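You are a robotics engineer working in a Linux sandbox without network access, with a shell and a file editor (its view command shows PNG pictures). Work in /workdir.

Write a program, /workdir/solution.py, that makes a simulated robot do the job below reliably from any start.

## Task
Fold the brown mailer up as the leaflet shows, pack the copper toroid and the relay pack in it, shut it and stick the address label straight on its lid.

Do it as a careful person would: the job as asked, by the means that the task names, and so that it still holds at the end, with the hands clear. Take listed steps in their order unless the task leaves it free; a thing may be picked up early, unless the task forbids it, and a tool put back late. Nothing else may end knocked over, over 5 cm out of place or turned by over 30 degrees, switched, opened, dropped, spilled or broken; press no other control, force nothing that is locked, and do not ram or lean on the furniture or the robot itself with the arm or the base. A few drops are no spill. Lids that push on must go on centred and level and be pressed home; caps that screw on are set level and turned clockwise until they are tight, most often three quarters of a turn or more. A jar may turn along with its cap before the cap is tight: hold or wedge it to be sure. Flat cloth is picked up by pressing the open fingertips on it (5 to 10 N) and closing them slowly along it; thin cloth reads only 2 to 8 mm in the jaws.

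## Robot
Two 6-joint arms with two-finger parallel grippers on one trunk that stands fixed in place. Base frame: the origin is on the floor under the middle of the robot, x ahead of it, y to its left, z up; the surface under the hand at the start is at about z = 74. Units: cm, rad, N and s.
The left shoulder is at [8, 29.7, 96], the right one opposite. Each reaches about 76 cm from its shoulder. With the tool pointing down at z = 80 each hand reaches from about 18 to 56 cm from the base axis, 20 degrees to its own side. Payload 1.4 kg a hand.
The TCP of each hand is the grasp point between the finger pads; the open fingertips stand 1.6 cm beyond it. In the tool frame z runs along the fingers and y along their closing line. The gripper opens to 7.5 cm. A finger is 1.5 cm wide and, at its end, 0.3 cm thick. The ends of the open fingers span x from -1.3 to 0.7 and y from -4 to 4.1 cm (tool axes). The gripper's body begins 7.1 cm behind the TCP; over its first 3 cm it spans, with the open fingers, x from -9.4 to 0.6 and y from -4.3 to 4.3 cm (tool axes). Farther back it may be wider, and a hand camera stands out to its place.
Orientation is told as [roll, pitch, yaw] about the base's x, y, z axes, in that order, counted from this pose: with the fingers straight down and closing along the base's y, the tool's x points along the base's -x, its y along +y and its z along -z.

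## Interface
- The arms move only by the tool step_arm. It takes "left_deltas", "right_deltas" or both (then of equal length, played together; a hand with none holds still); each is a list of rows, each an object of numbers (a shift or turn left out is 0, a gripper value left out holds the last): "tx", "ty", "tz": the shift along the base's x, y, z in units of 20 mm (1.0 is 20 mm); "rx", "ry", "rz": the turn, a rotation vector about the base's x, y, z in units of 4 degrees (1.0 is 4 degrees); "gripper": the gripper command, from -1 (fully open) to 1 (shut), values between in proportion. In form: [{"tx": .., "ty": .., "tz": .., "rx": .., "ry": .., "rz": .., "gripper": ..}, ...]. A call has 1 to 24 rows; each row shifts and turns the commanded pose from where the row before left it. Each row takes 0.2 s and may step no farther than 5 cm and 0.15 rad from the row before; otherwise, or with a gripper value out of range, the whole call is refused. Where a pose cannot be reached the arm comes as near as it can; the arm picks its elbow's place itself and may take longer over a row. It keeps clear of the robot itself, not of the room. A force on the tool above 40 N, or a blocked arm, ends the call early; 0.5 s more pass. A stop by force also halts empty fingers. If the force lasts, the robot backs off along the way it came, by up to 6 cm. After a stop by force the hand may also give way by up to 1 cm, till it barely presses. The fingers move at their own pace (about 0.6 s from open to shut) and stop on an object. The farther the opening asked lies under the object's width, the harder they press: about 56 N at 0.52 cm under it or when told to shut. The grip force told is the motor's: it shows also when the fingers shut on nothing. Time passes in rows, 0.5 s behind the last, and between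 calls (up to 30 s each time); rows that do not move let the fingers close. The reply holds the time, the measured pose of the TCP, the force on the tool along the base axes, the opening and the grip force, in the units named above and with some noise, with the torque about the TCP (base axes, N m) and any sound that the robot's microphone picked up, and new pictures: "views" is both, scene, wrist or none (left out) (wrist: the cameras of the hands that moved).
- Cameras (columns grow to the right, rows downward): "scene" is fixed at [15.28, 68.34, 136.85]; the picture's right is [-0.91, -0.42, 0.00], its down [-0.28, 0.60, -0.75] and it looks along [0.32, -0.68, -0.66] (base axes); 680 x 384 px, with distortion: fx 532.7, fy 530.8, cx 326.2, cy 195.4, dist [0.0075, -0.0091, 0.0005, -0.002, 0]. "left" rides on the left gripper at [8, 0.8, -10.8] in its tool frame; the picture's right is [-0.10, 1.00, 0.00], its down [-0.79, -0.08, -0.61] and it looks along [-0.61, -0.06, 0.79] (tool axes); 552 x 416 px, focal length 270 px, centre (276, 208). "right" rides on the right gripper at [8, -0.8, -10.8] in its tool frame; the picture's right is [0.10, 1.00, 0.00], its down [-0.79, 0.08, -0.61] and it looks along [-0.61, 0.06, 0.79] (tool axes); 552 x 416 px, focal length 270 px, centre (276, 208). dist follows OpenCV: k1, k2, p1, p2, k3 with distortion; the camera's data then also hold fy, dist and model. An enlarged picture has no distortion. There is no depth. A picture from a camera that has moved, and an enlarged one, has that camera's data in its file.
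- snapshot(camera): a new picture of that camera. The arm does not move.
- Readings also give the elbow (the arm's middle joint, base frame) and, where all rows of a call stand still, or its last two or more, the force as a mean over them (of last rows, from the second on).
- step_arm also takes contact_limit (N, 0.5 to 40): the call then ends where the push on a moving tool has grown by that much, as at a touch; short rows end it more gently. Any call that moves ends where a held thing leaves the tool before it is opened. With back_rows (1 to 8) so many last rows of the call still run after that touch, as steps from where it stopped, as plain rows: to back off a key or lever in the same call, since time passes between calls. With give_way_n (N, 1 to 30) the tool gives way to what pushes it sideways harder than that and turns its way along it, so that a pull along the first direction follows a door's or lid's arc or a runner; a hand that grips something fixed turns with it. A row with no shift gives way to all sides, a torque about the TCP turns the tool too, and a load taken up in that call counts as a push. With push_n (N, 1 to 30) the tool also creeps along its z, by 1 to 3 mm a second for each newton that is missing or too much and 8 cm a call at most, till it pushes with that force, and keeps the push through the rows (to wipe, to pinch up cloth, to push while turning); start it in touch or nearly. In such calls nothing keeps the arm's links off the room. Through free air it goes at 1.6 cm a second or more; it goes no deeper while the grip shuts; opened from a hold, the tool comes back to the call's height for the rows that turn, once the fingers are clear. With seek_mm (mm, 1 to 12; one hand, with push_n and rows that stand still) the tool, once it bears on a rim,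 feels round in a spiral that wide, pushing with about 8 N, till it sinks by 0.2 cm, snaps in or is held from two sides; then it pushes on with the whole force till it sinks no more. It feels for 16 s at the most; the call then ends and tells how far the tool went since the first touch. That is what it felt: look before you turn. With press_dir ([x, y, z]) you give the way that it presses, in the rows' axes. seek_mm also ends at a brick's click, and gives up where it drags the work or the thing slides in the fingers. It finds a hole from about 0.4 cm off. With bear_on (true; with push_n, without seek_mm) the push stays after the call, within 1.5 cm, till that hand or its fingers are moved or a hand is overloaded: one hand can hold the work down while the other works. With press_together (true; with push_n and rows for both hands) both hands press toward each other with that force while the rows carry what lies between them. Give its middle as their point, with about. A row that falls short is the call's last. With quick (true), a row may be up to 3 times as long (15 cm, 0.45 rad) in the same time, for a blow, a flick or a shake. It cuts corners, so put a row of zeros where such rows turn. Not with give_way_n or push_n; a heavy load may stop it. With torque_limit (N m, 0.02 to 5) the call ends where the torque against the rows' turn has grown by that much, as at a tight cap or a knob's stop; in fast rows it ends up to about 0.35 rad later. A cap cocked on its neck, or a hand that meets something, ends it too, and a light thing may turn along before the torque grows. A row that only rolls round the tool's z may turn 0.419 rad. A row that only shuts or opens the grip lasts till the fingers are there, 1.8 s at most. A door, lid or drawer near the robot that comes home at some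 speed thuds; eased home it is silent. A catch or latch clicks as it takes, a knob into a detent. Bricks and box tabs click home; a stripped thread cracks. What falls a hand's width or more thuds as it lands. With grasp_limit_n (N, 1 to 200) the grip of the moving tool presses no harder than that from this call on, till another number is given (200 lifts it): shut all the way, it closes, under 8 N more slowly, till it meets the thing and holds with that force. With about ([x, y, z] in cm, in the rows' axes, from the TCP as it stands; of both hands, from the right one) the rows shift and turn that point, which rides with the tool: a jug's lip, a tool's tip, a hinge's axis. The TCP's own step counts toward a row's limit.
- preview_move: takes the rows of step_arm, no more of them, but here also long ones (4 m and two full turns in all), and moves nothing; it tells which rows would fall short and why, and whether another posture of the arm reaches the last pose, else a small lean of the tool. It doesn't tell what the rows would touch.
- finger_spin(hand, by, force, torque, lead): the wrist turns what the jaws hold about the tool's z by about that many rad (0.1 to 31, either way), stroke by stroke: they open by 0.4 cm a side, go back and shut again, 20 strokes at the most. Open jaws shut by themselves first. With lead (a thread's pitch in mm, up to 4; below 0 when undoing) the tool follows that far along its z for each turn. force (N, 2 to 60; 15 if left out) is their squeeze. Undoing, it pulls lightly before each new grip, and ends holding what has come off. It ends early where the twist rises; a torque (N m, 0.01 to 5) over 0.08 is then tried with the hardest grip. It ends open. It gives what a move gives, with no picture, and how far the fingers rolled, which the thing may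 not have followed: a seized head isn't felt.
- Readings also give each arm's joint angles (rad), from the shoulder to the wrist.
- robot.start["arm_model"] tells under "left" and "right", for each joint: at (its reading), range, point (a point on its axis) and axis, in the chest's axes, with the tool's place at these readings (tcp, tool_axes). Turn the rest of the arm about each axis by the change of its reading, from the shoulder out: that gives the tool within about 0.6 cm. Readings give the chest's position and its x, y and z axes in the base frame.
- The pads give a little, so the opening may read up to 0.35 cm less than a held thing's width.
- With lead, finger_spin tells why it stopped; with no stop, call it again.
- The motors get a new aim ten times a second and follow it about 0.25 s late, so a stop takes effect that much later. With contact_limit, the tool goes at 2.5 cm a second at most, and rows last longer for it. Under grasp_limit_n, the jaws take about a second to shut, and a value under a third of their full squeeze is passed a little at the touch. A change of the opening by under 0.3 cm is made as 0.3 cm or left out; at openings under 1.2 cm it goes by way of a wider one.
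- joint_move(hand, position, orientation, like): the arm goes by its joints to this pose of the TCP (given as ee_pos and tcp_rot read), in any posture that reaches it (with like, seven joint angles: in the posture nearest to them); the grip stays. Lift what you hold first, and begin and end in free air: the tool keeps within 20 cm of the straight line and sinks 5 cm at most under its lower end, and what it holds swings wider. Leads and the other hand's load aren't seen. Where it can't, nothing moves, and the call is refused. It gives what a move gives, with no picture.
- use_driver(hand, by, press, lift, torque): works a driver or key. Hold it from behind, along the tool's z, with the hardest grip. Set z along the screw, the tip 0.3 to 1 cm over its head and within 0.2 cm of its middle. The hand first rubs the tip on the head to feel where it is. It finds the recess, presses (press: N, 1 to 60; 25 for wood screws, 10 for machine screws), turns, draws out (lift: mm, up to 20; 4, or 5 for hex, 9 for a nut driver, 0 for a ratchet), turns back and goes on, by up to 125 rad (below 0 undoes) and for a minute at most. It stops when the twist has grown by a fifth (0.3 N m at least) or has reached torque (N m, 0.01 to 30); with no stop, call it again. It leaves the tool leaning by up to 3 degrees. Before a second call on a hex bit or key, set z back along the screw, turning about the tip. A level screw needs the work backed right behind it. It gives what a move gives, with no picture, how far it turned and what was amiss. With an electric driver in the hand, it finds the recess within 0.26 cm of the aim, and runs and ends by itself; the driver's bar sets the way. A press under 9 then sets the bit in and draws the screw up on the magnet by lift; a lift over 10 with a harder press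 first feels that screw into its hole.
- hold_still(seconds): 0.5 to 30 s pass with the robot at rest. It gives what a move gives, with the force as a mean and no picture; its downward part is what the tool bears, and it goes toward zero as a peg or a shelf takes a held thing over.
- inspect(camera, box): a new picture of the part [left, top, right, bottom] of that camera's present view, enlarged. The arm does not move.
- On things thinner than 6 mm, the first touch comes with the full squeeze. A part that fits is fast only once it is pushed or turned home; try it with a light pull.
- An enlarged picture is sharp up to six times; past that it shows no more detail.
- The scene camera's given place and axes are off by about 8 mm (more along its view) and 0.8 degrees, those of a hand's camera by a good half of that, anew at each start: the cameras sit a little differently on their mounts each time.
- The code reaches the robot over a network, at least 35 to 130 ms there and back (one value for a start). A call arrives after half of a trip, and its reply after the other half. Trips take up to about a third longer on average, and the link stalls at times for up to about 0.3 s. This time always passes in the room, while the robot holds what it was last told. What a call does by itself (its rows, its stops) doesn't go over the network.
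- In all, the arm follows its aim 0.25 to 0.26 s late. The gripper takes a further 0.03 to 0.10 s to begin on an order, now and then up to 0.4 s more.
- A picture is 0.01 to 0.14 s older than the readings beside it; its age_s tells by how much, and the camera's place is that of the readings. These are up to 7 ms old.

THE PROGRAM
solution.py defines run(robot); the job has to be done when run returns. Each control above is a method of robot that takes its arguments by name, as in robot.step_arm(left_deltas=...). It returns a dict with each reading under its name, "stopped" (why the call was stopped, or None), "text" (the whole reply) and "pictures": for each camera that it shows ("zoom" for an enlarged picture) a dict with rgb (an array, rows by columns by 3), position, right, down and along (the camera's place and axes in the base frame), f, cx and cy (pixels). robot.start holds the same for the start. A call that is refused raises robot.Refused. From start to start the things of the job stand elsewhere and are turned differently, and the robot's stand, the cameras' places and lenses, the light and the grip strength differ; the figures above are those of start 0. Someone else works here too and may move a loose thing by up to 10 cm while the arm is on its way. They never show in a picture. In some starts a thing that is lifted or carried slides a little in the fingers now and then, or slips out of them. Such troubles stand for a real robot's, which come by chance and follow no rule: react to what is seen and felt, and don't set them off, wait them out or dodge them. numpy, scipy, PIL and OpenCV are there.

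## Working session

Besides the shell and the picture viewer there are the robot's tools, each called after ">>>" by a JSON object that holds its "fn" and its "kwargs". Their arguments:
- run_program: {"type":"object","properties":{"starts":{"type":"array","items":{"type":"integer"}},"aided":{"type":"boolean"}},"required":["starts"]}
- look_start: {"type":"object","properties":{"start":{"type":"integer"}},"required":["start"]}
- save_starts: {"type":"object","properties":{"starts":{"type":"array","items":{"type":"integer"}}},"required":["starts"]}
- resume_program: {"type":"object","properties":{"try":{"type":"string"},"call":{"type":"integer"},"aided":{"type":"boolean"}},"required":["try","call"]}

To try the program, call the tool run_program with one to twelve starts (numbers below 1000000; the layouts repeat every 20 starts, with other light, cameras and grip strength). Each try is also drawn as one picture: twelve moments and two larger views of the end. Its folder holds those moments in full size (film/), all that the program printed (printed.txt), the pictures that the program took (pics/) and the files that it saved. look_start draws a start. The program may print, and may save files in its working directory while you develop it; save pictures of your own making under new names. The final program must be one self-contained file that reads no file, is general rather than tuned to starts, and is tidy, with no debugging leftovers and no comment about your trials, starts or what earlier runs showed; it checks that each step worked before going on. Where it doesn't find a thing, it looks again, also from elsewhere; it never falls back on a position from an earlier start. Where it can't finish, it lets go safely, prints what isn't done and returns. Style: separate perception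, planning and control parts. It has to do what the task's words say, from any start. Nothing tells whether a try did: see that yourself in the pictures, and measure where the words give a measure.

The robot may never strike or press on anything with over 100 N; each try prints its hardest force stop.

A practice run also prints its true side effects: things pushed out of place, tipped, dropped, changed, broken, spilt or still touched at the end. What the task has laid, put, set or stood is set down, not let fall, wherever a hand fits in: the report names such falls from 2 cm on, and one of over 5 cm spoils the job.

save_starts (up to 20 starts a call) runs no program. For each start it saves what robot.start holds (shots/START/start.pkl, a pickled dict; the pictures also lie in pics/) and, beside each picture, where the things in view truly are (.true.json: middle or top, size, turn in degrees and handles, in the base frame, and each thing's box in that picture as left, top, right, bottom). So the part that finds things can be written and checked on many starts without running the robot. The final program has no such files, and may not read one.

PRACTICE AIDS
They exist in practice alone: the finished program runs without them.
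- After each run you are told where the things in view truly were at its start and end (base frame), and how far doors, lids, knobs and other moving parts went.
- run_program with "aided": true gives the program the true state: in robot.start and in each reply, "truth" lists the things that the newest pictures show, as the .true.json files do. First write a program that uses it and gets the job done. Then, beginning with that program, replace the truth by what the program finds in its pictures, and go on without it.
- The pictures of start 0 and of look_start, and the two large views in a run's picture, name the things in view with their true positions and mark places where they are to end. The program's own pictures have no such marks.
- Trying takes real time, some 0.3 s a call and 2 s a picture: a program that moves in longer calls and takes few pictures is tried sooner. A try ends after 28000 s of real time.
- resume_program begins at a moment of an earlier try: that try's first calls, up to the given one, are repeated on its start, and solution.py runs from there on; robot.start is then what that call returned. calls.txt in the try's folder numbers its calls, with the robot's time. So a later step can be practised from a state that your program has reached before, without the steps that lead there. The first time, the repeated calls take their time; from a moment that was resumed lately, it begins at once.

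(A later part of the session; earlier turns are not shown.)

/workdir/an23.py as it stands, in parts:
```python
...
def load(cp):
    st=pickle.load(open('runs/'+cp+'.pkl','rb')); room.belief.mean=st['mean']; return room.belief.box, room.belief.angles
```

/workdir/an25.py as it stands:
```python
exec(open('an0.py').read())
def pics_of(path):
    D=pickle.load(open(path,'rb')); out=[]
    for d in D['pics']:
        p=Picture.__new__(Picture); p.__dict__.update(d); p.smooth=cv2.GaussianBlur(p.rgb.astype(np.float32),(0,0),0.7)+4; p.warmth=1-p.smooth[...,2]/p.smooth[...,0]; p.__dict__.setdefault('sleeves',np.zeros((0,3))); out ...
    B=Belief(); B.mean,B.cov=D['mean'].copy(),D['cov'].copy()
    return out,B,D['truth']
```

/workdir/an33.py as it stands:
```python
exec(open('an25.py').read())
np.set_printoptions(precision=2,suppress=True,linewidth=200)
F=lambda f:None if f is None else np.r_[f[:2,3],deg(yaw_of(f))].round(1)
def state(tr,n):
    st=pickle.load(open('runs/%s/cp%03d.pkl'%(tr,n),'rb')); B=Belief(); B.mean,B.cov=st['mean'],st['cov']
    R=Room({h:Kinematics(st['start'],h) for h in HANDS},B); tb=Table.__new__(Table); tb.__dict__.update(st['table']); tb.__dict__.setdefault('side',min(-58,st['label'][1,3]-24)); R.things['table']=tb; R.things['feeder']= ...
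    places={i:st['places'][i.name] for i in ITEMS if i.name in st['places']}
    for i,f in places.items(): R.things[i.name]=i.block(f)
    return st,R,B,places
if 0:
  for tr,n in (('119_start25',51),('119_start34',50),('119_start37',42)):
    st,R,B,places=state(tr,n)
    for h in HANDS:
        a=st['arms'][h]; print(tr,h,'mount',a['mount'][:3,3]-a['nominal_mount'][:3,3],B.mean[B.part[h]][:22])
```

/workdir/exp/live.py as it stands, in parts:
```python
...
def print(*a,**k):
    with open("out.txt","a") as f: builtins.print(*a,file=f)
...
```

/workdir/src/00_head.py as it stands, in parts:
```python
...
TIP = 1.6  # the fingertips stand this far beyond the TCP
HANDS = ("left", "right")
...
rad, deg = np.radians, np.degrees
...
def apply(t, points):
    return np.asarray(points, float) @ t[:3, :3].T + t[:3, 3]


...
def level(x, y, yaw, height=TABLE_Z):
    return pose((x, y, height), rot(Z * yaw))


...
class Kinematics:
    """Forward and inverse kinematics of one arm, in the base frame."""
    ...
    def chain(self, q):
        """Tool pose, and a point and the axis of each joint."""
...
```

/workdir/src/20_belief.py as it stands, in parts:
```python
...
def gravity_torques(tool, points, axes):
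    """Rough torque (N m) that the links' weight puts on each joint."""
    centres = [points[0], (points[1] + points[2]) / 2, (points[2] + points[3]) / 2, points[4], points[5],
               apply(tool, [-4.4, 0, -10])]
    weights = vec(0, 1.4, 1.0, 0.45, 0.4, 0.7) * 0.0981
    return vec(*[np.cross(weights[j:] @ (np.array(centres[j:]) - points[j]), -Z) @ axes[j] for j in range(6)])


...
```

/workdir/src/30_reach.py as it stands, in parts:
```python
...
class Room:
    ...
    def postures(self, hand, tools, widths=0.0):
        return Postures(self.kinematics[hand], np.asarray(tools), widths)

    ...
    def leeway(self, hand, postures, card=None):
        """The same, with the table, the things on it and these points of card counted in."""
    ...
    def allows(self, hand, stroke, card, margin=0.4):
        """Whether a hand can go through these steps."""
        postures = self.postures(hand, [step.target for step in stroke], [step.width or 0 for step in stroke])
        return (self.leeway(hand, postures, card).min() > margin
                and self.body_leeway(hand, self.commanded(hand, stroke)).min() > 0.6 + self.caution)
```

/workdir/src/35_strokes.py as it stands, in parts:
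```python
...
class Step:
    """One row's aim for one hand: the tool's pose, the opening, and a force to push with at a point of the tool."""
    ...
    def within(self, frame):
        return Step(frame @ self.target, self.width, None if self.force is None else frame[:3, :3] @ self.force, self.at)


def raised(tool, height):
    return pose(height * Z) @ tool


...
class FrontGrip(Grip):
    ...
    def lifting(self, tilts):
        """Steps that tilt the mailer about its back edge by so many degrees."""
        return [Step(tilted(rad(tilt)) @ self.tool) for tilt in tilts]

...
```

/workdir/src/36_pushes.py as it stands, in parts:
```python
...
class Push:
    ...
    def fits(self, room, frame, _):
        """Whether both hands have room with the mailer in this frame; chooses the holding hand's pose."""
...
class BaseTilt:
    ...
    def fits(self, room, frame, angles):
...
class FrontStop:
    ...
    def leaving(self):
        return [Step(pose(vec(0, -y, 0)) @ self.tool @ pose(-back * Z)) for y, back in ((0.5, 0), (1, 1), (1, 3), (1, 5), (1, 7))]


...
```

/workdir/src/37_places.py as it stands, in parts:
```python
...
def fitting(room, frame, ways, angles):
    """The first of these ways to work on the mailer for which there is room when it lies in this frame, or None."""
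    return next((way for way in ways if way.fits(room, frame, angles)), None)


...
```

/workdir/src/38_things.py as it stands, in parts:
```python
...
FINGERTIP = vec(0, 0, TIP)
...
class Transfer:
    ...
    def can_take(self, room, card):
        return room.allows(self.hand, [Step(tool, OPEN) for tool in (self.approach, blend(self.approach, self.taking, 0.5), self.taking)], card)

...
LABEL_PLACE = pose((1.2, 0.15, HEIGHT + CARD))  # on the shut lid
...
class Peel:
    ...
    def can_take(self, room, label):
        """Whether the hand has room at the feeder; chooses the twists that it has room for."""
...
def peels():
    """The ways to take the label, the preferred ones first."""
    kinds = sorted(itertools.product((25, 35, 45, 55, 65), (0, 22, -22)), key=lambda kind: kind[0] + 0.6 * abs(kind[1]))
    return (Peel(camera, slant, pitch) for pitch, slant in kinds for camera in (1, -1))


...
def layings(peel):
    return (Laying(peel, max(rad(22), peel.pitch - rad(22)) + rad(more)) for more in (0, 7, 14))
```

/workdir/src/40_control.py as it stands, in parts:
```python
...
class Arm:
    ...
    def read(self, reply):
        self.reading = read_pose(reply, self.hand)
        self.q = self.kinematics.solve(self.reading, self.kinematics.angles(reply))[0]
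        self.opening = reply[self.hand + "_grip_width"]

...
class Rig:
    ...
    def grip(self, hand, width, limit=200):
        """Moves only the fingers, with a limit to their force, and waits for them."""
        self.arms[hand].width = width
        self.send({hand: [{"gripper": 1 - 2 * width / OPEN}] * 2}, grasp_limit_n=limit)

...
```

View /workdir/v/a.jpg

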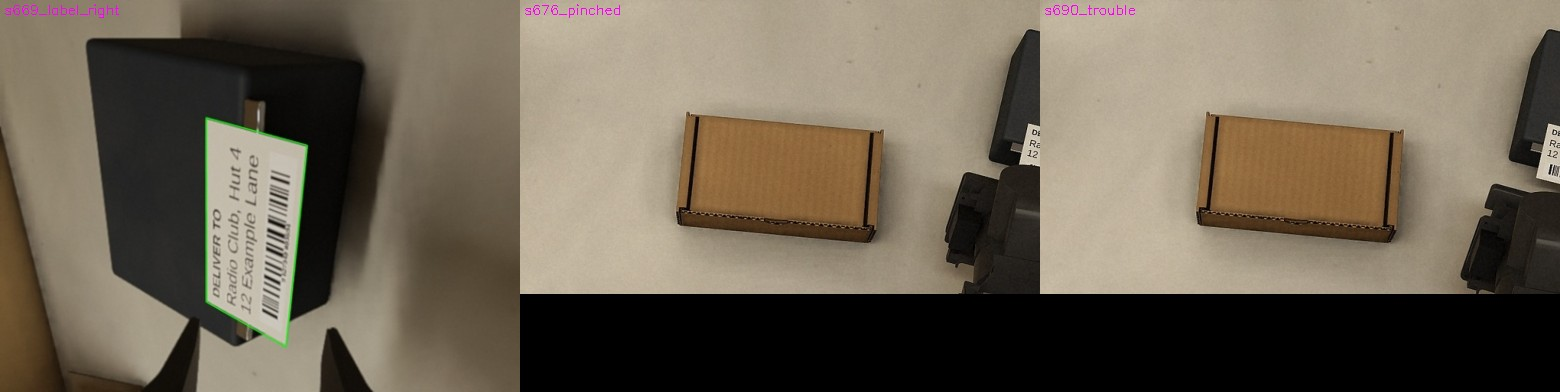

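```bash
cd /workdir && for s in 162 163 172; do echo == $s; sed -n '/TASK label/,$p' runs/139_start$s/out.txt | grep -E "label r|pinched|twisted|tested" | cut -c1-110 | head -8; done; cat > an81.py <<'E'
exec(open('an33.py').read())
import re
for tr in ('139_start169','139_start162','139_start163','139_start172'):
    n=int(re.search(r'TASK label call (\d+)',open('runs/%s/out.txt'%tr).read())[1]); st,R,B,places=state(tr,n)
    t=time.time(); tk=[p for p in peels() if p.can_take(R,st['label'])]
    print(tr,F(st['label']),F(B.box),[(round(deg(p.pitch)),p.twists) for p in tk][:6],time.time()-t)
    for p in tk[:3]: print('   grip tip',apply(p.grip,FINGERTIP),'z',p.grip[:3,2],'x',p.grip[:3,0])
E
python3 an81.py
```

```text
== 162
  label right [ 27.89 -36.71  81.6  -92.72] [26.8, -36.8, 81.6] -93.0 0
  label right [ 27.85 -36.63  81.82 -92.95] [26.8, -36.8, 81.6] -93.0 0
     pinched[646] r tip [ 20.8 -12.4   8.3] w 0.04 f [4.0, 0.9, 0.6]  rg=88 lg=91
     twisted[648] r tip [ 20.7 -12.4   8.4] w 0.14 f [1.9, 8.1, 6.9]  
     tested[649] r tip [ 21.1 -12.7   8.3] w 0.04 f [5.4, -4.2, -14.5]  
     twisted[650] r tip [ 21.4 -12.1   8.2] w 0.04 f [1.1, -3.9, -0.3]  
     tested[651] r tip [ 21.  -12.4   9.3] w 0.04 f [1.0, 6.4, 1.5]  
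== 163
  label right [  44.25  -40.46   81.6  -121.37] [42.9, -42.1, 81.6] -123.0 0
  label right [  44.13  -40.58   81.7  -121.85] [42.9, -42.1, 81.6] -123.0 0
     pinched[630] r tip [39.3  9.7  8. ] w 0.00 f [1.1, -2.9, -0.8]  lg=90 rg=88 lid=91 front=89 tuck=88 back=
     twisted[632] r tip [39.1  9.8  8.3] w 0.00 f [2.0, 1.8, -6.5]  
     tested[633] r tip [39.5  9.7  9.3] w 0.00 f [-0.6, -1.4, -6.7]  
== 172
  label right [  32.55  -42.95   81.6  -108.  ] [32.5, -43.5, 81.6] -109.0 0
  label right [  32.32  -43.07   81.6  -108.  ] [32.5, -43.5, 81.6] -109.0 0
     pinched[592] r tip [43.5 -2.9  8. ] w 0.00 f [9.0, -2.2, -0.6]  lg=90 lid=91 front=89 tuck=88 back=91
     twisted[594] r tip [43.4 -2.8  8.1] w 0.00 f [-3.6, 4.1, 0.6]  
     tested[595] r tip [43.7 -3.2  9.4] w 0.00 f [2.8, -3.3, -2.0]  
139_start169 [ 42. -36. -92.] [ 37.2 -11.5 -86.7] [(35, [17, -17, 23, -23, 28, -28]), (25, [17, -17, 23, -23, -28]), (25, [17, 23, 28]), (45, [17, -17, 23, -23, 28, -28]), (45, [17, -17, 23, -23, 28, -28]), (35, [17, -17, 23, -23, 28, -28])] 0.5145671367645264
   grip tip [ 0.   -1.51  0.45] z [ 0.    0.82 -0.57] x [-1.  0.  0.]
   grip tip [ 0.   -1.58  0.33] z [-0.37  0.84 -0.39] x [-0.93 -0.34  0.16]
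   grip tip [ 0.   -1.58  0.33] z [ 0.37  0.84 -0.39] x [ 0.93 -0.34  0.16]
139_start162 [ 28. -37. -92.] [ 37.4   3.4 -88.5] [(65, [17, -17, 23, -23, 28, -28]), (55, [17, -17, 23, -23, -28]), (65, [17, -17, -23, -28]), (65, [17, -17, 23, -23, 28, -28])] 0.1231985092163086
   grip tip [ 0.   -1.05  0.39] z [ 0.    0.42 -0.91] x [-1.  0.  0.]
   grip tip [ 0.   -1.18  0.45] z [-0.37  0.53 -0.76] x [-0.93 -0.21  0.31]
   grip tip [-0.   -1.05  0.39] z [-0.37  0.39 -0.84] x [-0.93 -0.16  0.34]
139_start163 [  44.5  -42.  -124. ] [ 38.5   0.4 -97.8] [(25, [17, -17, 23, -23, 28, -28]), (35, [17, -17, 23, -23, 28, -28]), (35, [17, -17, -23, -28]), (25, [-17, -23, -28]), (25, [17, -17, 23, -23, 28, -28]), (45, [17, -17, 23, -23, 28, -28])] 0.5539939403533936
   grip tip [ 0.   -1.58  0.33] z [ 0.    0.91 -0.42] x [1. 0. 0.]
   grip tip [ 0.   -1.51  0.45] z [ 0.    0.82 -0.57] x [1. 0. 0.]
   grip tip [ 0.   -1.51  0.45] z [ 0.    0.82 -0.57] x [-1.  0.  0.]
139_start172 [  33.   -43.5 -108. ] [ 36.4  11.7 -98.4] [(45, [17, -17, 23, -23, 28]), (35, [17, -17, 23, -23, 28, -28]), (55, [17, -17, 23, -23, 28, -28]), (55, [17, -17, 23, -23, 28, -28]), (45, [17, -17, 23, -23, 28, -28]), (45, [17, -17, 23, -23, 28, -28])] 0.2809906005859375
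   grip tip [ 0.   -1.34  0.47] z [ 0.    0.71 -0.71] x [-1.  0.  0.]
   grip tip [ 0.   -1.51  0.45] z [-0.37  0.76 -0.53] x [-0.93 -0.31  0.21]
   grip tip [ 0.   -1.18  0.45] z [ 0.    0.57 -0.82] x [1. 0. 0.]
```

```bash
cd /workdir && grep -E "^(66[6-9]|67[0-9]|68[0-2]|689|69[0-1]) " runs/139_start169/log.txt | sed 's/.*| //' | paste <(grep -E "^(66[6-9]|67[0-9]|68[0-2]|689|69[0-1]) " runs/139_start169/log.txt | cut -d' ' -f1-3) -; sed -n '/TASK label/,$p' runs/139_start169/out.txt | grep -E "pinched|label r" | cut -c1-100; cat > an82.py <<'E'
exec(open('an33.py').read())
st,R,B,places=state('139_start169',663)
p=[p for p in peels() if p.can_take(R,st['label'])][0]
lab=level(41.28,-36.79,rad(-96.06)); lab[2,3]=81.9
for n,t in (('viewing',p.viewing),('approach',p.approach),('astride',p.astride),('grip',p.grip),('lift',raised(p.grip,1.3))):
    P=R.postures('right',lab@t); print(n,(lab@t)[:3,3],P.q,deg(P.margin), 'tips',apply(t,[[0,s*p.opening/2,TIP] for s in(-1,1)]).round(2).tolist())
E
python3 an82.py; ls runs/139_start169/film | head -20
```

```text
666 1505.4 r17	[34.66, -35.6, 88.97] w3.59 f[3.8, -1.5, 0.9]
667 1506.4 r2	[34.77, -35.57, 89.07] w3.59 f[0.4, -1.2, -3.9]
668 1507.4 r2	[35.06, -35.27, 89.21] w3.59 f[-0.6, -0.9, -4.0]
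670 1510.3 r9	[36.57, -35.3, 85.6] w3.59 f[-6.2, 2.0, 2.1]
671 1511.3 r2	[37.55, -35.4, 86.52] w3.59 f[-5.5, 3.5, 0.4]
672 1513.4 r7	[39.4, -35.73, 83.9] w3.59 f[-4.9, 2.6, 2.9]
673 1514.4 r2	[39.57, -35.72, 84.02] w3.59 f[-4.2, 1.6, 2.9]
674 1515.4 r2	[39.56, -35.89, 84.02] w3.59 f[-4.9, 2.5, 2.2]
675 1517.8 r9	[38.17, -35.7, 83.17] w0.00 f[3.3, -1.9, -3.5]
677 1521.0 r12	[38.42, -36.04, 83.64] w0.00 f[0.6, 1.0, -5.2]
678 1523.5 r9	[38.32, -36.19, 84.99] w0.00 f[-0.9, -1.2, -4.1]
679 1527.2 r15	[38.48, -35.43, 83.97] w0.00 f[-2.7, -3.1, 2.5]
680 1530.5 r13	[38.44, -35.82, 85.01] w0.00 f[-0.6, 1.6, -5.8]
681 1534.6 r17	[38.39, -36.54, 83.38] w0.00 f[-4.4, 4.0, 1.5]
682 1537.8 r13	[38.38, -36.23, 84.82] w0.00 f[-4.0, -1.3, -0.1]
689 1567.1 r16	[34.94, -35.91, 86.63] w3.59 f[5.4, -2.6, -0.9]
691 1568.3 l2	[34.93, -35.9, 86.63] w3.59 f[4.5, -1.9, -1.6]
  label right [ 41.45 -36.6   81.6  -96.06] [42.4, -36.0, 81.6] -95.0 0
  label right [ 41.28 -36.79  81.9  -96.06] [42.4, -36.0, 81.6] -95.0 0
     pinched[675] r tip [25.2 -0.1  7. ] w 0.00 f [3.3, -1.9, -3.5]  rg=88 lid=91 tuck=88 front=89 b
  label right [ 41.54 -36.54  81.6  -96.06] [42.4, -36.0, 81.5] -95.0 0
  label right [ 41.23 -36.75  81.91 -96.3 ] [42.4, -36.0, 81.5] -95.0 0
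     pinched[710] r tip [25.3 -0.1  7.1] w 0.00 f [2.8, -1.4, -5.1]  rg=88 lid=91 tuck=88 front=89 b
  label right [ 41.43 -36.56  81.6  -96.06] [42.4, -36.0, 81.5] -95.0 0
  label right [ 41.21 -36.72  81.9  -96.3 ] [42.4, -36.0, 81.5] -95.0 0
     pinched[744] r tip [25.2  0.1  7.2] w 0.00 f [5.0, -1.0, -5.1]  rg=88 lid=91 tuck=88 front=89 b
  label right [ 41.35 -36.54  81.6  -96.06] [42.4, -36.0, 81.5] -95.0 0
  label right [ 41.24 -36.79  81.9  -96.3 ] [42.4, -36.0, 81.5] -95.0 0
     pinched[778] r tip [25.3 -0.   7.3] w 0.00 f [4.5, -1.6, -3.6]  rg=88 lid=91 tuck=88 front=89 b
  label right [ 41.42 -36.56  81.6  -96.06] [42.4, -36.0, 81.5] -95.0 0
  label right [ 41.19 -36.77  81.9  -96.3 ] [42.4, -36.0, 81.5] -95.0 0
     pinched[812] r tip [25.3 -0.   7.3] w 0.00 f [5.2, -2.0, -4.1]  rg=88 lid=91 tuck=88 front=89 b
viewing [ 33.55 -35.97  87.93] [-0.58 -0.31  2.98 -0.43  1.19  1.28] 4.206829430217626 tips [[0.0, -7.37, 3.81], [0.0, -5.55, 6.42]]
approach [ 36.08 -36.24  84.95] [-0.52  0.05  2.95 -0.78  1.24  1.32] 5.784579784111368 tips [[0.0, -4.83, 0.83], [0.0, -3.01, 3.44]]
astride [ 38.68 -36.51  83.12] [-0.47  0.26  2.87 -0.92  1.28  1.36] 10.417716140220925 tips [[0.0, -2.21, -1.0], [0.0, -0.39, 1.61]]
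grip [ 38.48 -36.49  83.27] [-0.47  0.24  2.88 -0.91  1.27  1.35] 10.00765959283335 tips [[0.0, -2.42, -0.86], [0.0, -0.6, 1.75]]
lift [ 38.48 -36.49  84.57] [-0.47  0.15  2.87 -0.81  1.27  1.35] 10.442069089059526 tips [[0.0, -2.42, 0.44], [0.0, -0.6, 3.05]]
00_0s.png
01_44s.png
02_101s.png
03_161s.png
04_263s.png
05_422s.png
06_604s.png
07_798s.png
08_988s.png
09_1245s.png
10_1567s.png
11_1895s.png
```

```bash
cd /workdir && cat > an83.py <<'E'
exec(open('an33.py').read())
import glob
for s in (160,161,162,163,164,165,166,169,172,179):
  for h in HANDS:
    D=[]
    for f in sorted(glob.glob('runs/139_start%d/cp*.pkl'%s)):
        st=pickle.load(open(f,'rb')); a=st['arms'][h]; K=Kinematics(st['start'],h)
        if np.abs(a['trim']).max()>1e-3: continue
        w=-100*gravity_torques(*K.chain(a['aim']))/K.STIFFNESS
        D.append((deg(a['aim']-a['q']),a['drive'],deg(w)))
    D=np.array(D); out=[]
    for j in range(6):
        A=np.c_[D[:,1,j],np.ones(len(D))]; c=np.linalg.lstsq(A,D[:,0,j],rcond=None)[0]
        out.append('%5.2f %5.2f (%4.1f|%.2f)'%(c[0],c[1],D[:,2,j].mean(),np.std(D[:,0,j]-A@c)))
    print(s,h[0],len(D),' '.join(out))
E
python3 an83.py
```

```text
160 l 29 -0.04 -0.35 ( 0.0|0.13) -0.09  0.19 (-1.6|0.12)  0.18 -0.70 (-4.2|0.14) -0.33  0.13 (-4.9|0.25) -0.37 -0.02 (-1.2|0.32) -0.12 -0.34 (-0.0|0.15)
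160 r 29 -0.10  0.03 ( 0.0|0.09) -0.13  0.01 (-3.8|0.18) -0.09 -0.34 (-4.4|0.24) -0.28  0.25 (-6.4|0.25) -0.26  0.07 (-0.1|0.15) -0.13  0.00 ( 0.0|0.16)
161 l 30  0.03  0.22 ( 0.0|0.29) -0.05  0.14 (-3.0|0.18) -0.31 -0.24 (-4.4|0.46) -0.49  0.13 (-5.8|0.26) -0.60  0.37 (-0.6|0.60) -0.38  0.10 (-0.0|0.24)
161 r 30  0.09 -0.18 ( 0.0|0.21)  0.07 -0.14 (-2.8|0.55) -0.09  0.39 (-4.4|0.41) -0.57  0.12 (-5.8|0.33) -0.52 -0.28 (-0.6|0.31) -0.25 -0.33 (-0.0|0.27)
162 l 26  0.12 -0.35 ( 0.0|0.28) -0.26 -0.00 (-2.9|0.23) -0.11  0.13 (-4.3|0.26) -0.42  0.31 (-5.3|0.30) -0.29 -0.43 (-0.8|0.35) -0.23 -0.34 ( 0.0|0.26)
162 r 28  0.11 -0.16 ( 0.0|0.20) -0.33  0.15 (-3.4|0.28) -0.01 -0.17 (-4.3|0.24) -0.42  0.11 (-5.3|0.36) -0.42  0.00 (-0.6|0.22) -0.40  0.03 (-0.0|0.20)
163 l 26  0.08 -0.84 ( 0.0|0.33)  0.02 -0.15 (-3.1|0.47) -0.30  0.24 (-4.4|0.48) -0.47  0.47 (-6.2|0.40) -0.50 -0.75 (-0.7|0.33) -0.33 -0.73 ( 0.0|0.26)
163 r 27 -0.07 -0.15 ( 0.0|0.22) -0.23 -0.27 (-3.0|0.18) -0.20  0.57 (-4.3|0.23) -0.29 -0.25 (-5.3|0.26) -0.29 -0.01 (-0.5|0.18) -0.28  0.08 ( 0.0|0.22)
164 l 25  0.01 -0.05 ( 0.0|0.20) -0.18  0.16 (-3.4|0.17) -0.07  0.25 (-4.4|0.32) -0.55  0.10 (-6.1|0.26) -0.49  0.02 (-0.4|0.23) -0.17 -0.07 ( 0.0|0.15)
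164 r 24  0.02  0.07 ( 0.0|0.23) -0.28  0.15 (-2.6|0.25) -0.12 -0.06 (-4.2|0.19) -0.48  0.13 (-4.9|0.37) -0.45 -0.01 (-0.8|0.12) -0.07  0.34 (-0.0|0.29)
165 l 29  0.02  0.20 ( 0.0|0.19) -0.14  0.00 (-3.5|0.26) -0.21  0.22 (-4.3|0.28) -0.60  0.03 (-5.2|0.20) -0.44  0.06 (-0.8|0.15) -0.32  0.31 ( 0.0|0.28)
165 r 29  0.17 -0.49 ( 0.0|0.57) -0.11  0.12 (-3.7|0.17) -0.28  0.11 (-4.4|0.43) -0.51  0.26 (-5.8|0.30) -0.48 -0.23 (-0.8|0.70) -0.54 -0.48 (-0.0|0.79)
166 l 23 -1.20  1.20 ( 0.0|0.88)  5.87 -5.78 (-4.9|5.72) -11.60 11.44 (-4.4|13.86) -7.73 -7.06 (-5.8|6.83)  2.19  9.62 (-0.5|6.95)  0.14  0.90 ( 0.0|1.03)
166 r 24  0.00 -0.00 ( 0.0|0.11) -0.16 -0.04 (-3.8|0.16) -0.17  0.17 (-4.3|0.26) -0.59  0.12 (-5.2|0.26) -0.58 -0.04 (-0.9|0.18) -0.37 -0.03 (-0.0|0.19)
169 l 28 -0.28  0.38 ( 0.0|0.33) -0.12  0.07 (-3.3|0.32) -0.22  0.07 (-4.3|0.34) -0.57  0.09 (-5.7|0.29) -0.37  0.18 (-0.5|0.20) -0.46  0.44 ( 0.0|0.37)
169 r 31  0.11  0.02 ( 0.0|0.24) -0.34  0.07 (-3.1|0.30)  0.15 -0.36 (-4.3|0.54) -0.76 -0.06 (-5.8|0.68) -0.35 -0.14 (-0.5|0.17) -0.32 -0.12 ( 0.0|0.43)
172 l 27  0.08 -0.17 ( 0.0|0.23) -0.09  0.19 (-2.7|0.15) -0.31 -0.22 (-4.4|0.48) -0.52  0.27 (-6.1|0.35) -0.29 -0.12 (-0.5|0.37) -0.24 -0.37 ( 0.0|0.53)
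172 r 26 -0.03  0.17 ( 0.0|0.18) -0.14  0.28 (-3.0|0.19) -0.20  0.03 (-4.3|0.21) -0.38  0.07 (-5.5|0.24) -0.51  0.14 (-0.6|0.21) -0.23  0.17 ( 0.0|0.21)
179 l 36  0.10 -0.23 ( 0.0|0.30)  0.17 -0.23 (-2.6|0.28) -0.28  0.28 (-4.3|0.25) -0.53  0.20 (-5.2|0.32) -0.49 -0.12 (-0.9|0.24) -0.18 -0.20 (-0.0|0.30)
179 r 37 -0.13  0.07 ( 0.0|0.20) -0.06 -0.07 (-4.4|0.23) -0.22  0.20 (-4.4|0.34) -0.51  0.11 (-6.4|0.28) -0.50 -0.03 (-0.2|0.17) -0.27  0.20 ( 0.0|0.17)
```

```bash
cd /workdir && cat > an84.py <<'E'
exec(open('an33.py').read())
st,R,B,places=state('139_start161',619)
lab=st['label']; print(F(lab),st['table'].get('side'),F(B.box))
for p in peels():
    lee=lambda tools,w:[(round(float(R.leeway('right',R.postures('right',lab@t,w))),1),round(float(deg(R.postures('right',lab@t,w).margin)))) for t in tools]
    ok=p.can_take(R,lab); t=time.time()
    print(round(deg(p.pitch)),p.grip[:3,2],p.grip[0,0].round(1),ok,p.twists,lee([p.viewing,p.approach,p.astride],p.opening),lee([p.lifting[-1]],0),ok and bool(fitting(R,B.box,layings(p),B.angles)))
E
python3 an84.py; cat src/37_places.py | sed -n 1,75p
```

```text
[ 36.5 -48.5 -88. ] -60.5 [ 35.9   0.8 -92.9]
25 [ 0.    0.91 -0.42] 1.0 False [] [(-3.6, -18), (-1.5, -8), (-0.1, 0)] [(-0.8, -4)] False
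25 [ 0.    0.91 -0.42] -1.0 False [] [(-3.2, 26), (-2.4, 25), (-1.7, 26)] [(-2.1, 28)] False
35 [ 0.    0.82 -0.57] 1.0 False [] [(-3.6, -18), (-2.1, -10), (-0.9, -5)] [(-1.6, -8)] False
35 [ 0.    0.82 -0.57] -1.0 False [] [(-3.1, 31), (-2.5, 29), (-2.0, 30)] [(-2.3, 34)] False
25 [-0.37  0.84 -0.39] 0.9 False [] [(-9.7, -48), (-12.1, -60), (-8.7, -43)] [(-10.4, -52)] False
25 [-0.37  0.84 -0.39] -0.9 False [] [(-13.0, 22), (-11.1, 21), (-9.6, 21)] [(-9.8, 21)] False
25 [ 0.37  0.84 -0.39] 0.9 False [] [(-7.9, -39), (-6.0, -30), (-3.9, -19)] [(-0.6, -3)] False
25 [ 0.37  0.84 -0.39] -0.9 False [] [(-0.5, -2), (0.5, 2), (1.0, 5)] [(1.5, 8)] False
45 [ 0.    0.71 -0.71] 1.0 False [] [(-3.0, -15), (-2.0, -10), (-1.2, -6)] [(-1.8, -9)] False
45 [ 0.    0.71 -0.71] -1.0 False [] [(-2.8, 37), (-2.4, 35), (-2.0, 36)] [(-2.3, 41)] False
35 [-0.37  0.76 -0.53] 0.9 False [] [(-12.1, -60), (-10.0, -50), (-7.7, -39)] [(-9.0, -45)] False
35 [-0.37  0.76 -0.53] -0.9 False [] [(-12.4, 31), (-10.9, 30), (-9.5, 30)] [(-9.7, 30)] False
35 [ 0.37  0.76 -0.53] 0.9 False [] [(-1.3, -7), (-0.5, -3), (0.7, 4)] [(0.8, 4)] False
35 [ 0.37  0.76 -0.53] -0.9 True [17, -17, 23] [(0.9, 5), (1.3, 7), (1.6, 11)] [(2.9, 15)] False
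55 [ 0.    0.57 -0.82] 1.0 False [] [(-2.3, -12), (-1.7, -9), (-1.2, -6)] [(-1.7, -9)] False
55 [ 0.    0.57 -0.82] -1.0 False [] [(-2.4, 45), (-2.2, 43), (-1.9, 43)] [(-2.2, 49)] False
45 [-0.37  0.66 -0.66] 0.9 False [] [(-9.7, -49), (-8.2, -41), (-6.7, -33)] [(-7.6, -38)] False
45 [-0.37  0.66 -0.66] -0.9 False [] [(-12.1, 36), (-10.7, 39), (-9.2, 39)] [(-9.4, 39)] False
45 [ 0.37  0.66 -0.66] 0.9 True [17, 23, 28] [(0.8, 4), (1.0, 5), (1.4, 9)] [(1.7, 9)] False
45 [ 0.37  0.66 -0.66] -0.9 True [17, -17, -23, -28] [(2.7, 14), (2.8, 14), (1.4, 17)] [(4.5, 23)] False
65 [ 0.    0.42 -0.91] 1.0 False [] [(-1.6, -8), (-1.3, -6), (-0.9, -5)] [(-1.4, -7)] False
65 [ 0.    0.42 -0.91] -1.0 False [] [(-2.0, 52), (-1.9, 51), (-1.7, 50)] [(-1.9, 50)] False
55 [-0.37  0.53 -0.76] 0.9 False [] [(-7.8, -39), (-6.7, -34), (-5.6, -28)] [(-6.4, -32)] False
55 [-0.37  0.53 -0.76] -0.9 False [] [(-11.8, 32), (-10.4, 42), (-9.0, 47)] [(-9.2, 34)] False
55 [ 0.37  0.53 -0.76] 0.9 False [] [(2.2, 11), (2.0, 10), (1.0, 9)] [(1.5, 7)] False
55 [ 0.37  0.53 -0.76] -0.9 True [17, -17, -23, -28] [(4.8, 24), (3.6, 23), (1.1, 25)] [(4.5, 31)] False
65 [-0.37  0.39 -0.84] 0.9 False [] [(-6.3, -31), (-5.4, -27), (-4.7, -23)] [(-5.3, -26)] False
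65 [-0.37  0.39 -0.84] -0.9 False [] [(-11.4, 26), (-10.1, 35), (-8.7, 42)] [(-8.9, 27)] False
65 [ 0.37  0.39 -0.84] 0.9 False [] [(2.4, 12), (2.0, 10), (0.5, 9)] [(1.4, 7)] False
65 [ 0.37  0.39 -0.84] -0.9 True [17, -17, -23, -28] [(6.8, 34), (3.2, 32), (0.5, 33)] [(4.6, 40)] False
# ---------------------------------------------------------------- planning: where the mailer should lie

BEST_PLACE = level(37.5, 0, rad(-92))


def fitting(room, frame, ways, angles):
    """The first of these ways to work on the mailer for which there is room when it lies in this frame, or None."""
    return next((way for way in ways if way.fits(room, frame, angles)), None)


def mailer_room(room, frames, angles):
    """For each frame, how far the mailer stays from the things around it, from the robot, and from toppling off the table."""
    shape = mailer_points(angles)
    shape = shape[np.unique(np.rint(shape / 2.2), axis=0, return_index=True)[1]]
    shape = np.vstack([shape[::3], Model(np.eye(4), angles).points[::3]])
    gaps = []
    for part in np.array_split(np.asarray(frames), len(frames) // 1000 + 1):
        points = shape @ np.swapaxes(part[:, :3, :3], 1, 2) + part[:, None, :3, 3]
        limits = [thing.distance(points) for thing in room.things.values()] + [points[..., 0] - 10.5]
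        limits.append(np.where(shape[:, 2] > 1.2, room.BEAM.distance(points), np.inf))
        gaps.append(np.minimum(np.min(limits, (0, 2)), part[:, 0, 3] + 3.5 * part[:, 0, 1] - room.things["table"].edge - 5))
    return np.concatenate(gaps)


def awkwardness(frame, wanted):
    shift = np.abs(frame[:2, 3] - wanted[:2, 3])
    return shift @ [1, 0.12] + 0.3 * deg(abs(wrap(yaw_of(frame) - yaw_of(wanted))))


def best_frame(room, wanted, angles, suits):
    """The frame nearest to the wanted one in which the mailer has room and which suits the next job, also if it is
    missed a little; or None."""
    frames = sorted((level(wanted[0, 3] + x, y, yaw_of(wanted) + rad(turn)) for x in np.arange(-9, 7.6, 1.5)
                     for y in wanted[1, 3] + np.arange(-21, 22, 3) for turn in (0, -4, 4, -9, 9, -16, 16, -25, 25, -35, 35)),
                    key=lambda frame: awkwardness(frame, wanted))
    front = 11.5 if angles["front"] < rad(55) else 6
    frames = [frame for frame, spare in zip(frames, mailer_room(room, frames, angles))
              if spare > 0.7 and min(apply(frame, vec(u, -front, 0))[0] for u in (-4, 4)) > room.things["table"].edge]
    fallback = None
    for frame in filter(suits, frames[:200]):
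        if all(suits(frame @ level(0, 0.6 * way, rad(2 * way), 0)) for way in (-1, 1)):
            return frame
        fallback = frame if fallback is None else fallback
    return fallback


def frames_between(start, goal):
    count = max(1, math.ceil(max(np.array(gap(start, goal)) / [1.2, rad(4)])))
    return [blend(start, goal, share) for share in np.linspace(0, 1, count + 1)]


def plan_slide(room, start, goal, angles):
    """Frames, closely spaced, through which the mailer can slide from one to another."""
    direct = frames_between(start, goal)
    spare = mailer_room(room, direct, angles)
    if spare.min() > min(spare[0], spare[-1], 1.5) - 0.25:
        return direct
    axes = np.arange(16, 54, 1.5), np.arange(-26, 27, 2.0), rad(np.arange(0, 360, 10))
    states = np.stack(np.meshgrid(*axes, indexing="ij"), -1)
    index = np.arange(states.size // 3).reshape(states.shape[:3])
    frames = np.array([level(*state) for state in states.reshape(-1, 3)])
    toll = 1 + 12 * np.maximum(0, 2 - mailer_room(room, frames, angles)) ** 2
    toll[np.r_[index[[0, -1]].ravel(), index[:, [0, -1]].ravel()]] = 1e6
    links = [(index.ravel(), np.roll(index, step, (0, 1, 2)).ravel(), np.linalg.norm(np.multiply(step, [1.5, 2, 2.6])))
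             for step in itertools.product((-1, 0, 1), repeat=3) if any(step)]
    first, second, costs = (np.concatenate(parts) for parts in zip(*[(a, b, length * (toll[a] + toll[b])) for a, b, length in links]))
    nearest = lambda frame: np.argmin(np.linalg.norm(frames[:, :2] - frame[:2], axis=(1, 2)) + 1e-5 * toll
                                      + 20 * np.linalg.norm(frames[:, :2, 0] - frame[:2, 0], axis=1))
    before = dijkstra(csr_matrix((costs, (first, second))), indices=nearest(goal), return_predecessors=True)[1]
    nodes = [nearest(start)]
    while before[nodes[-1]] >= 0:
        nodes.append(before[nodes[-1]])
    corners = [start] + list(frames[nodes[1:-1]]) + [goal]
    spare, path, here = mailer_room(room, corners, angles), [start], 0
    while here < len(corners) - 1:
```

```bash
cd /workdir && cat > an85.py <<'E'
exec(open('an33.py').read())
st,R,B,places=state('139_start161',619)
lab=st['label']; A=B.angles
tk=[p for p in peels() if p.can_take(R,lab)]
def why(l,box):
    play=rad(6)
    stroke=[Step(LABEL_PLACE@level(0,0,t,0)@tool,1.0) for tool in (raised(l.hovering,4),l.lowering[-1],l.leaving[-1]) for t in(-play,play)]
    if not R.allows(l.hand,[s.within(box) for s in stroke],None): return 0
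    return 2 if l.fits(R,box,A) else 1
for p in tk:
    print(round(deg(p.pitch)),p.grip[0,0].round(1))
    for yaw in (-125,-105,-92,-75,-57):
        print('  ',yaw,' | '.join(''.join(str(max(why(l,level(x,y,rad(yaw))) for l in layings(p))) for y in range(-24,22,6)) for x in (32,37,42,47,52)))
E
python3 an85.py; sed -n 75,200p src/37_places.py; grep -n "side" src/21_survey.py
```

```text
35 -0.9
   -125 00000000 | 00000000 | 00000000 | 00000000 | 00000000
   -105 00000000 | 00000000 | 00000000 | 00000000 | 00000000
   -92 00000000 | 00000000 | 00000000 | 00000000 | 10000000
   -75 00000000 | 00000000 | 02000000 | 12200000 | 11120000
   -57 00000000 | 00020000 | 22222220 | 22222222 | 12222222
45 0.9
   -125 11000000 | 11000000 | 11000000 | 11000000 | 10000000
   -105 01100000 | 11110000 | 11110000 | 11100000 | 11100000
   -92 00000000 | 11111000 | 11111000 | 11111000 | 11111000
   -75 00000000 | 01111100 | 11112220 | 11112200 | 11112100
   -57 00000000 | 00111222 | 01112222 | 11222222 | 11112220
45 -0.9
   -125 00000000 | 00000000 | 00000000 | 00000000 | 00000000
   -105 00000000 | 00000000 | 00000000 | 00000000 | 00000000
   -92 00000000 | 00000000 | 00000000 | 10000000 | 10000000
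   -75 00000000 | 00000000 | 02000000 | 12200000 | 11120000
   -57 00000000 | 00020000 | 22222220 | 22222222 | 12222222
55 -0.9
   -125 00000000 | 00000000 | 00000000 | 00000000 | 00000000
   -105 00000000 | 00000000 | 00000000 | 00000000 | 00000000
   -92 00000000 | 00000000 | 00000000 | 00000000 | 10000000
   -75 00000000 | 00000000 | 22000000 | 12200000 | 11120000
   -57 00000000 | 22220000 | 22222200 | 22222220 | 12222222
65 -0.9
   -125 00000000 | 00000000 | 00000000 | 00000000 | 00000000
   -105 00000000 | 00000000 | 00000000 | 00000000 | 00000000
   -92 00000000 | 00000000 | 00000000 | 00000000 | 10000000
   -75 00000000 | 11000000 | 12000000 | 11200000 | 11100000
   -57 02200000 | 22220000 | 22222000 | 22222220 | 12222220
    while here < len(corners) - 1:
        there = next((k for k in range(len(corners) - 1, here + 1, -1)
                      if mailer_room(room, frames_between(corners[here], corners[k]), angles).min()
                      > min(spare[here:k + 1].min(), 1.5) - 0.25), here + 1)
        path, here = path + frames_between(corners[here], corners[there])[1:], there
    return path


class Slide:
    """Slides the mailer along as much of a path as both hands can, with their shut fingertips pressed on the card:
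    on flat panels, on the shut lid, or else against the two side walls."""

    PRESS, DRAG = 7.0, 0.27  # N; and the share of that which it takes to move the card
    SPOTS = [(side * u, v) for side in (-1, 1) for u, v in
             ((17.8, 0), (11.6, 0), (6.5, -2.5), (6.5, 2.5), (6, -7.4), (6, 7.4), (5.5, 12.4), (5.5, 16.6), (3.5, 21.3))]
    # Degrees by which a wrist leans toward its own side and toward the robot, and by which its camera is turned to that side.
    LEANS = [(*lean, turn) for lean in ((6, 0), (14, 6), (10, -12), (24, 8), (10, 20), (22, 22), (34, 12)) for turn in (45, 0, 90)]
    WALL_LEANS = [(side, back, turn) for side, turn in ((36, 0), (44, 0), (53, 90)) for back in (6, -12, 24, 38)]

    def __init__(self, room, path, angles):
        path, card, self.leans = path[:20], standing_card(path[0], [angles]), self.LEANS
        if angles["lid"] > rad(80):
            spots, normals, card = [(u, 0, HEIGHT + CARD) for u in (-6.3, 6.3)], [Z, Z], None
        elif min(angles[side + " inner"] for side in SIDES) > rad(60):
            spots, normals, self.leans = [(s * HALF_LENGTH, -1.2, 3) for s in (-1, 1)], [-X, X], self.WALL_LEANS
        else:
            spots = [(*spot, CARD) for spot in self.SPOTS if lies_flat(spot, angles)]
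            normals = [Z] * len(spots)
        spots, normals = np.array(spots), np.stack([np.array(normals) @ frame[:3, :3].T for frame in path], 1)
        tracks = np.stack([apply(frame, spots) for frame in path], 1)
        merit = lambda a, b, count: count + 0.08 * min(np.linalg.norm(spots[a.spot] - spots[b.spot]), 24) - 0.06 * (a.lean + b.lean)
        pairs = [(a, b) for a, b in itertools.product(*[self.ways(room, hand, tracks, normals[:, 0], card) for hand in HANDS])
                 if np.linalg.norm(spots[a.spot] - spots[b.spot]) > 10]
        best, bound = (-np.inf, None, 0), lambda pair: merit(*pair, min(way.count for way in pair))
        for a, b in sorted(pairs, key=bound, reverse=True)[:150]:
            if bound((a, b)) <= best[0]:
                break
            count = min(a.count, b.count)
            count = np.sum(np.minimum.accumulate(clearance(a.centres[:count], b.centres[:count], a.radii)) > ARM_GAP + 1.5)
            if count > 1 and merit(a, b, count) > best[0]:
                best = (merit(a, b, count), (a, b), count)
        if best[1] is None:
            raise Trouble("no room to slide the mailer")
        self.path = path[:best[2]]
        self.tools = {hand: way.tools[:best[2]] for hand, way in zip(HANDS, best[1])}
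        self.normals = {hand: normals[way.spot, :best[2]] for hand, way in zip(HANDS, best[1])}

    def force(self, hand, index, way):
        """A hand's force at a moment of the path, when it is to go a way."""
        normal = self.normals[hand][index]
        return self.PRESS * (self.DRAG * normal[2] * way / max(np.linalg.norm(way), 0.5) - normal)

    def ways(self, room, hand, tracks, normals, card):
        """For each spot's track, the poses of a hand that follow it farthest."""
        shifts = lambda points: np.pad(points[..., None], [(0, 0)] * (points.ndim - 1) + [(0, 1), (3, 0)])
        tools = np.array([Press(leaning_axes(-SIDES[hand] * Y, -X, *lean), np.zeros(3)).tool for lean in self.leans])
        tools = tools[None, :, None] + shifts(tracks[:, None])
        postures = room.postures(hand, tools)
        spare = np.minimum(room.leeway(hand, postures), room.body_leeway(hand, postures) - 1.5 - room.caution)
        spare = np.minimum(spare, tracks[:, None, :, 0] - room.things["table"].edge - 1)
        spare[..., 0] = np.minimum(spare[..., 0], room.leeway(hand, room.postures(hand, tools[:, :, 0] + shifts(3 * normals[:, None])), card))
        if self.leans is self.WALL_LEANS:
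            spare[..., 0] = np.minimum(spare[..., 0], room.leeway(hand, room.postures(hand, tools[:, :, 0]), card[card[:, 2] > TABLE_Z + HEIGHT]) + 0.6)
        spare[..., 1:][np.abs(np.diff(postures.q, axis=2)).max(-1) > 1] = 0
        counts = np.sum(np.minimum.accumulate(spare, 2) > 1.2, 2)
        slants = np.array([math.hypot(*lean[:2]) for lean in self.leans])
        return [types.SimpleNamespace(spot=spot, count=counts[spot, k], lean=slants[k], tools=tools[spot, k],
                                      centres=postures.centres[spot, k], radii=postures.radii)
                for spot in range(len(tracks)) for k in np.argsort(0.06 * slants - counts[spot], kind="stable")[:8] if counts[spot, k] > 1]


class Carry:
    """Slides the mailer along as much of a path as a hand can that grips its front wall."""

    def __init__(self, room, path, angles):
        card, self.path = standing_card(path[0], [angles], ("front",)), []
        for grip, hand in [(grip, hand) for hand in HANDS for grip in front_grips(hand, angles) + [FrontGrip(hand, angles, 2.4, 17), FrontGrip(hand, angles, 3.4, 3, 3.2, 3.6)]]:
            taking = [Step(grip.approach, grip.width), Step(grip.first, grip.width), Step(grip.first, 0, grip.force)]
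            if not room.allows(hand, [step.within(path[0]) for step in taking], card):
                continue
            postures = room.postures(hand, np.array(path)[:, None] @ np.array([grip.approach, grip.tool]), grip.width)
            count = np.sum(np.minimum.accumulate(room.leeway(hand, postures).min(1)) > 0.8 + room.caution)
            if count > len(self.path):
                self.hand, self.grip, self.path = hand, grip, path[:count]


def vantage(room, hand, target, bearings, elevations, distances, card):
    """The first pose with room for the hand from which its camera sees a point clear of the fingers; failing that, the roomiest."""
    lens = vec(8, 0, -10.8)
    tools = [placed(aimed(side * math.cos(rad(up + 16)) + Z * math.sin(rad(up + 16)), side),
                    target + distance * (side * math.cos(rad(up)) + Z * math.sin(rad(up))), lens)
             for side in map(heading, bearings) for distance in distances for up in elevations]
    spare = room.leeway(hand, room.postures(hand, tools, OPEN), card)
    return tools[np.argmax(np.minimum(spare, 1.5))]


def vantages(room, box, angles):
    """Poses from which both hands see the whole mailer."""
    points = apply(box, mailer_points(angles))
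    middle = (points.min(0) + points.max(0)) / 2 * [1, 1, 0] + Z * (TABLE_Z + 4)
    for turn in (0, 15, 30):
        tools = {hand: vantage(room, hand, middle, -side * rad(np.array([125, 110, 140, 95, 75]) - turn), (42, 36, 48), (38, 34), points)
                 for hand, side in SIDES.items()}
        left, right = (room.postures(hand, tools[hand]) for hand in HANDS)
        if clearance(left.centres, right.centres, left.radii) > ARM_GAP + 2:
            return tools
    return {hand: rest_pose(hand, 100) for hand in HANDS}


def survey_poses(shift):
    """Poses of both hands that between them show the whole table."""
    for x, y, z, turn, lean in ((25, 27, 101, -20, 0), (25, 27, 101, 22, 0), (38, 24, 99, -5, 28)):
        yield {hand: pose((x + shift, -side * (y - shift), z - shift / 2), rot(Z * rad(-side * turn)) @ rot(-Y * rad(lean)) @ TOOL_DOWN) for hand, side in SIDES.items()}


def calibration_poses(room, hand, middle):
    """Varied poses from which a hand sees the flat blank."""
    side = SIDES[hand]
    tools = [pose(middle + [x, side * y, z], rot(Z * rad(side * turn)) @ rot(Y * rad(pitch)) @ rot(X * rad(side * roll)) @ TOOL_DOWN)
             for x, y, z, turn, pitch, roll in ((5, -10, 14, 0, 0, 0), (3, -4, 10, 50, -25, 0), (0, 0, 10, -20, -25, 20),
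                                                (0, -4, 9, 30, 0, -25), (3, -9, 8, 80, -10, 0), (3, 0, 8, 0, -20, 0))]
    return [tool for tool, spare in zip(tools, room.leeway(hand, room.postures(hand, tools, OPEN))) if spare > 1]
13:def best_match(evidence, inside, around):
19:        for points, weight in ((inside, 1), (around, -1)):
31:def beside(points, near, far):
42:    frame, score = best_match(np.sum(votes, 0) / (np.abs(votes).sum(0) + 0.5), BLANK, beside(BLANK, 1, 4))
94:# The label's frame: x along its long side, y from its free edge into the feeder.
145:    sides = [(sign * out * LABEL_HALF + share * along * LABEL_HALF, sign * out) for out, along in ((X, Y), (Y, X))
147:    points, outward = map(np.array, zip(*sides))
177:    """The table's near edge, and as obstacles the wall along its right side and whatever stands on its far half: all
196:        self.side = np.median(np.where(pale, strip[..., 1], -56).min(1))
204:        outside, inside = (cv2.distanceTransform(mask, cv2.DIST_L2, 5) for mask in (1 - taken, taken))
205:        self.away = np.minimum(outside - inside, 200) * CELL
214:        return np.minimum(far, points[..., 1] - self.side - 1)
```

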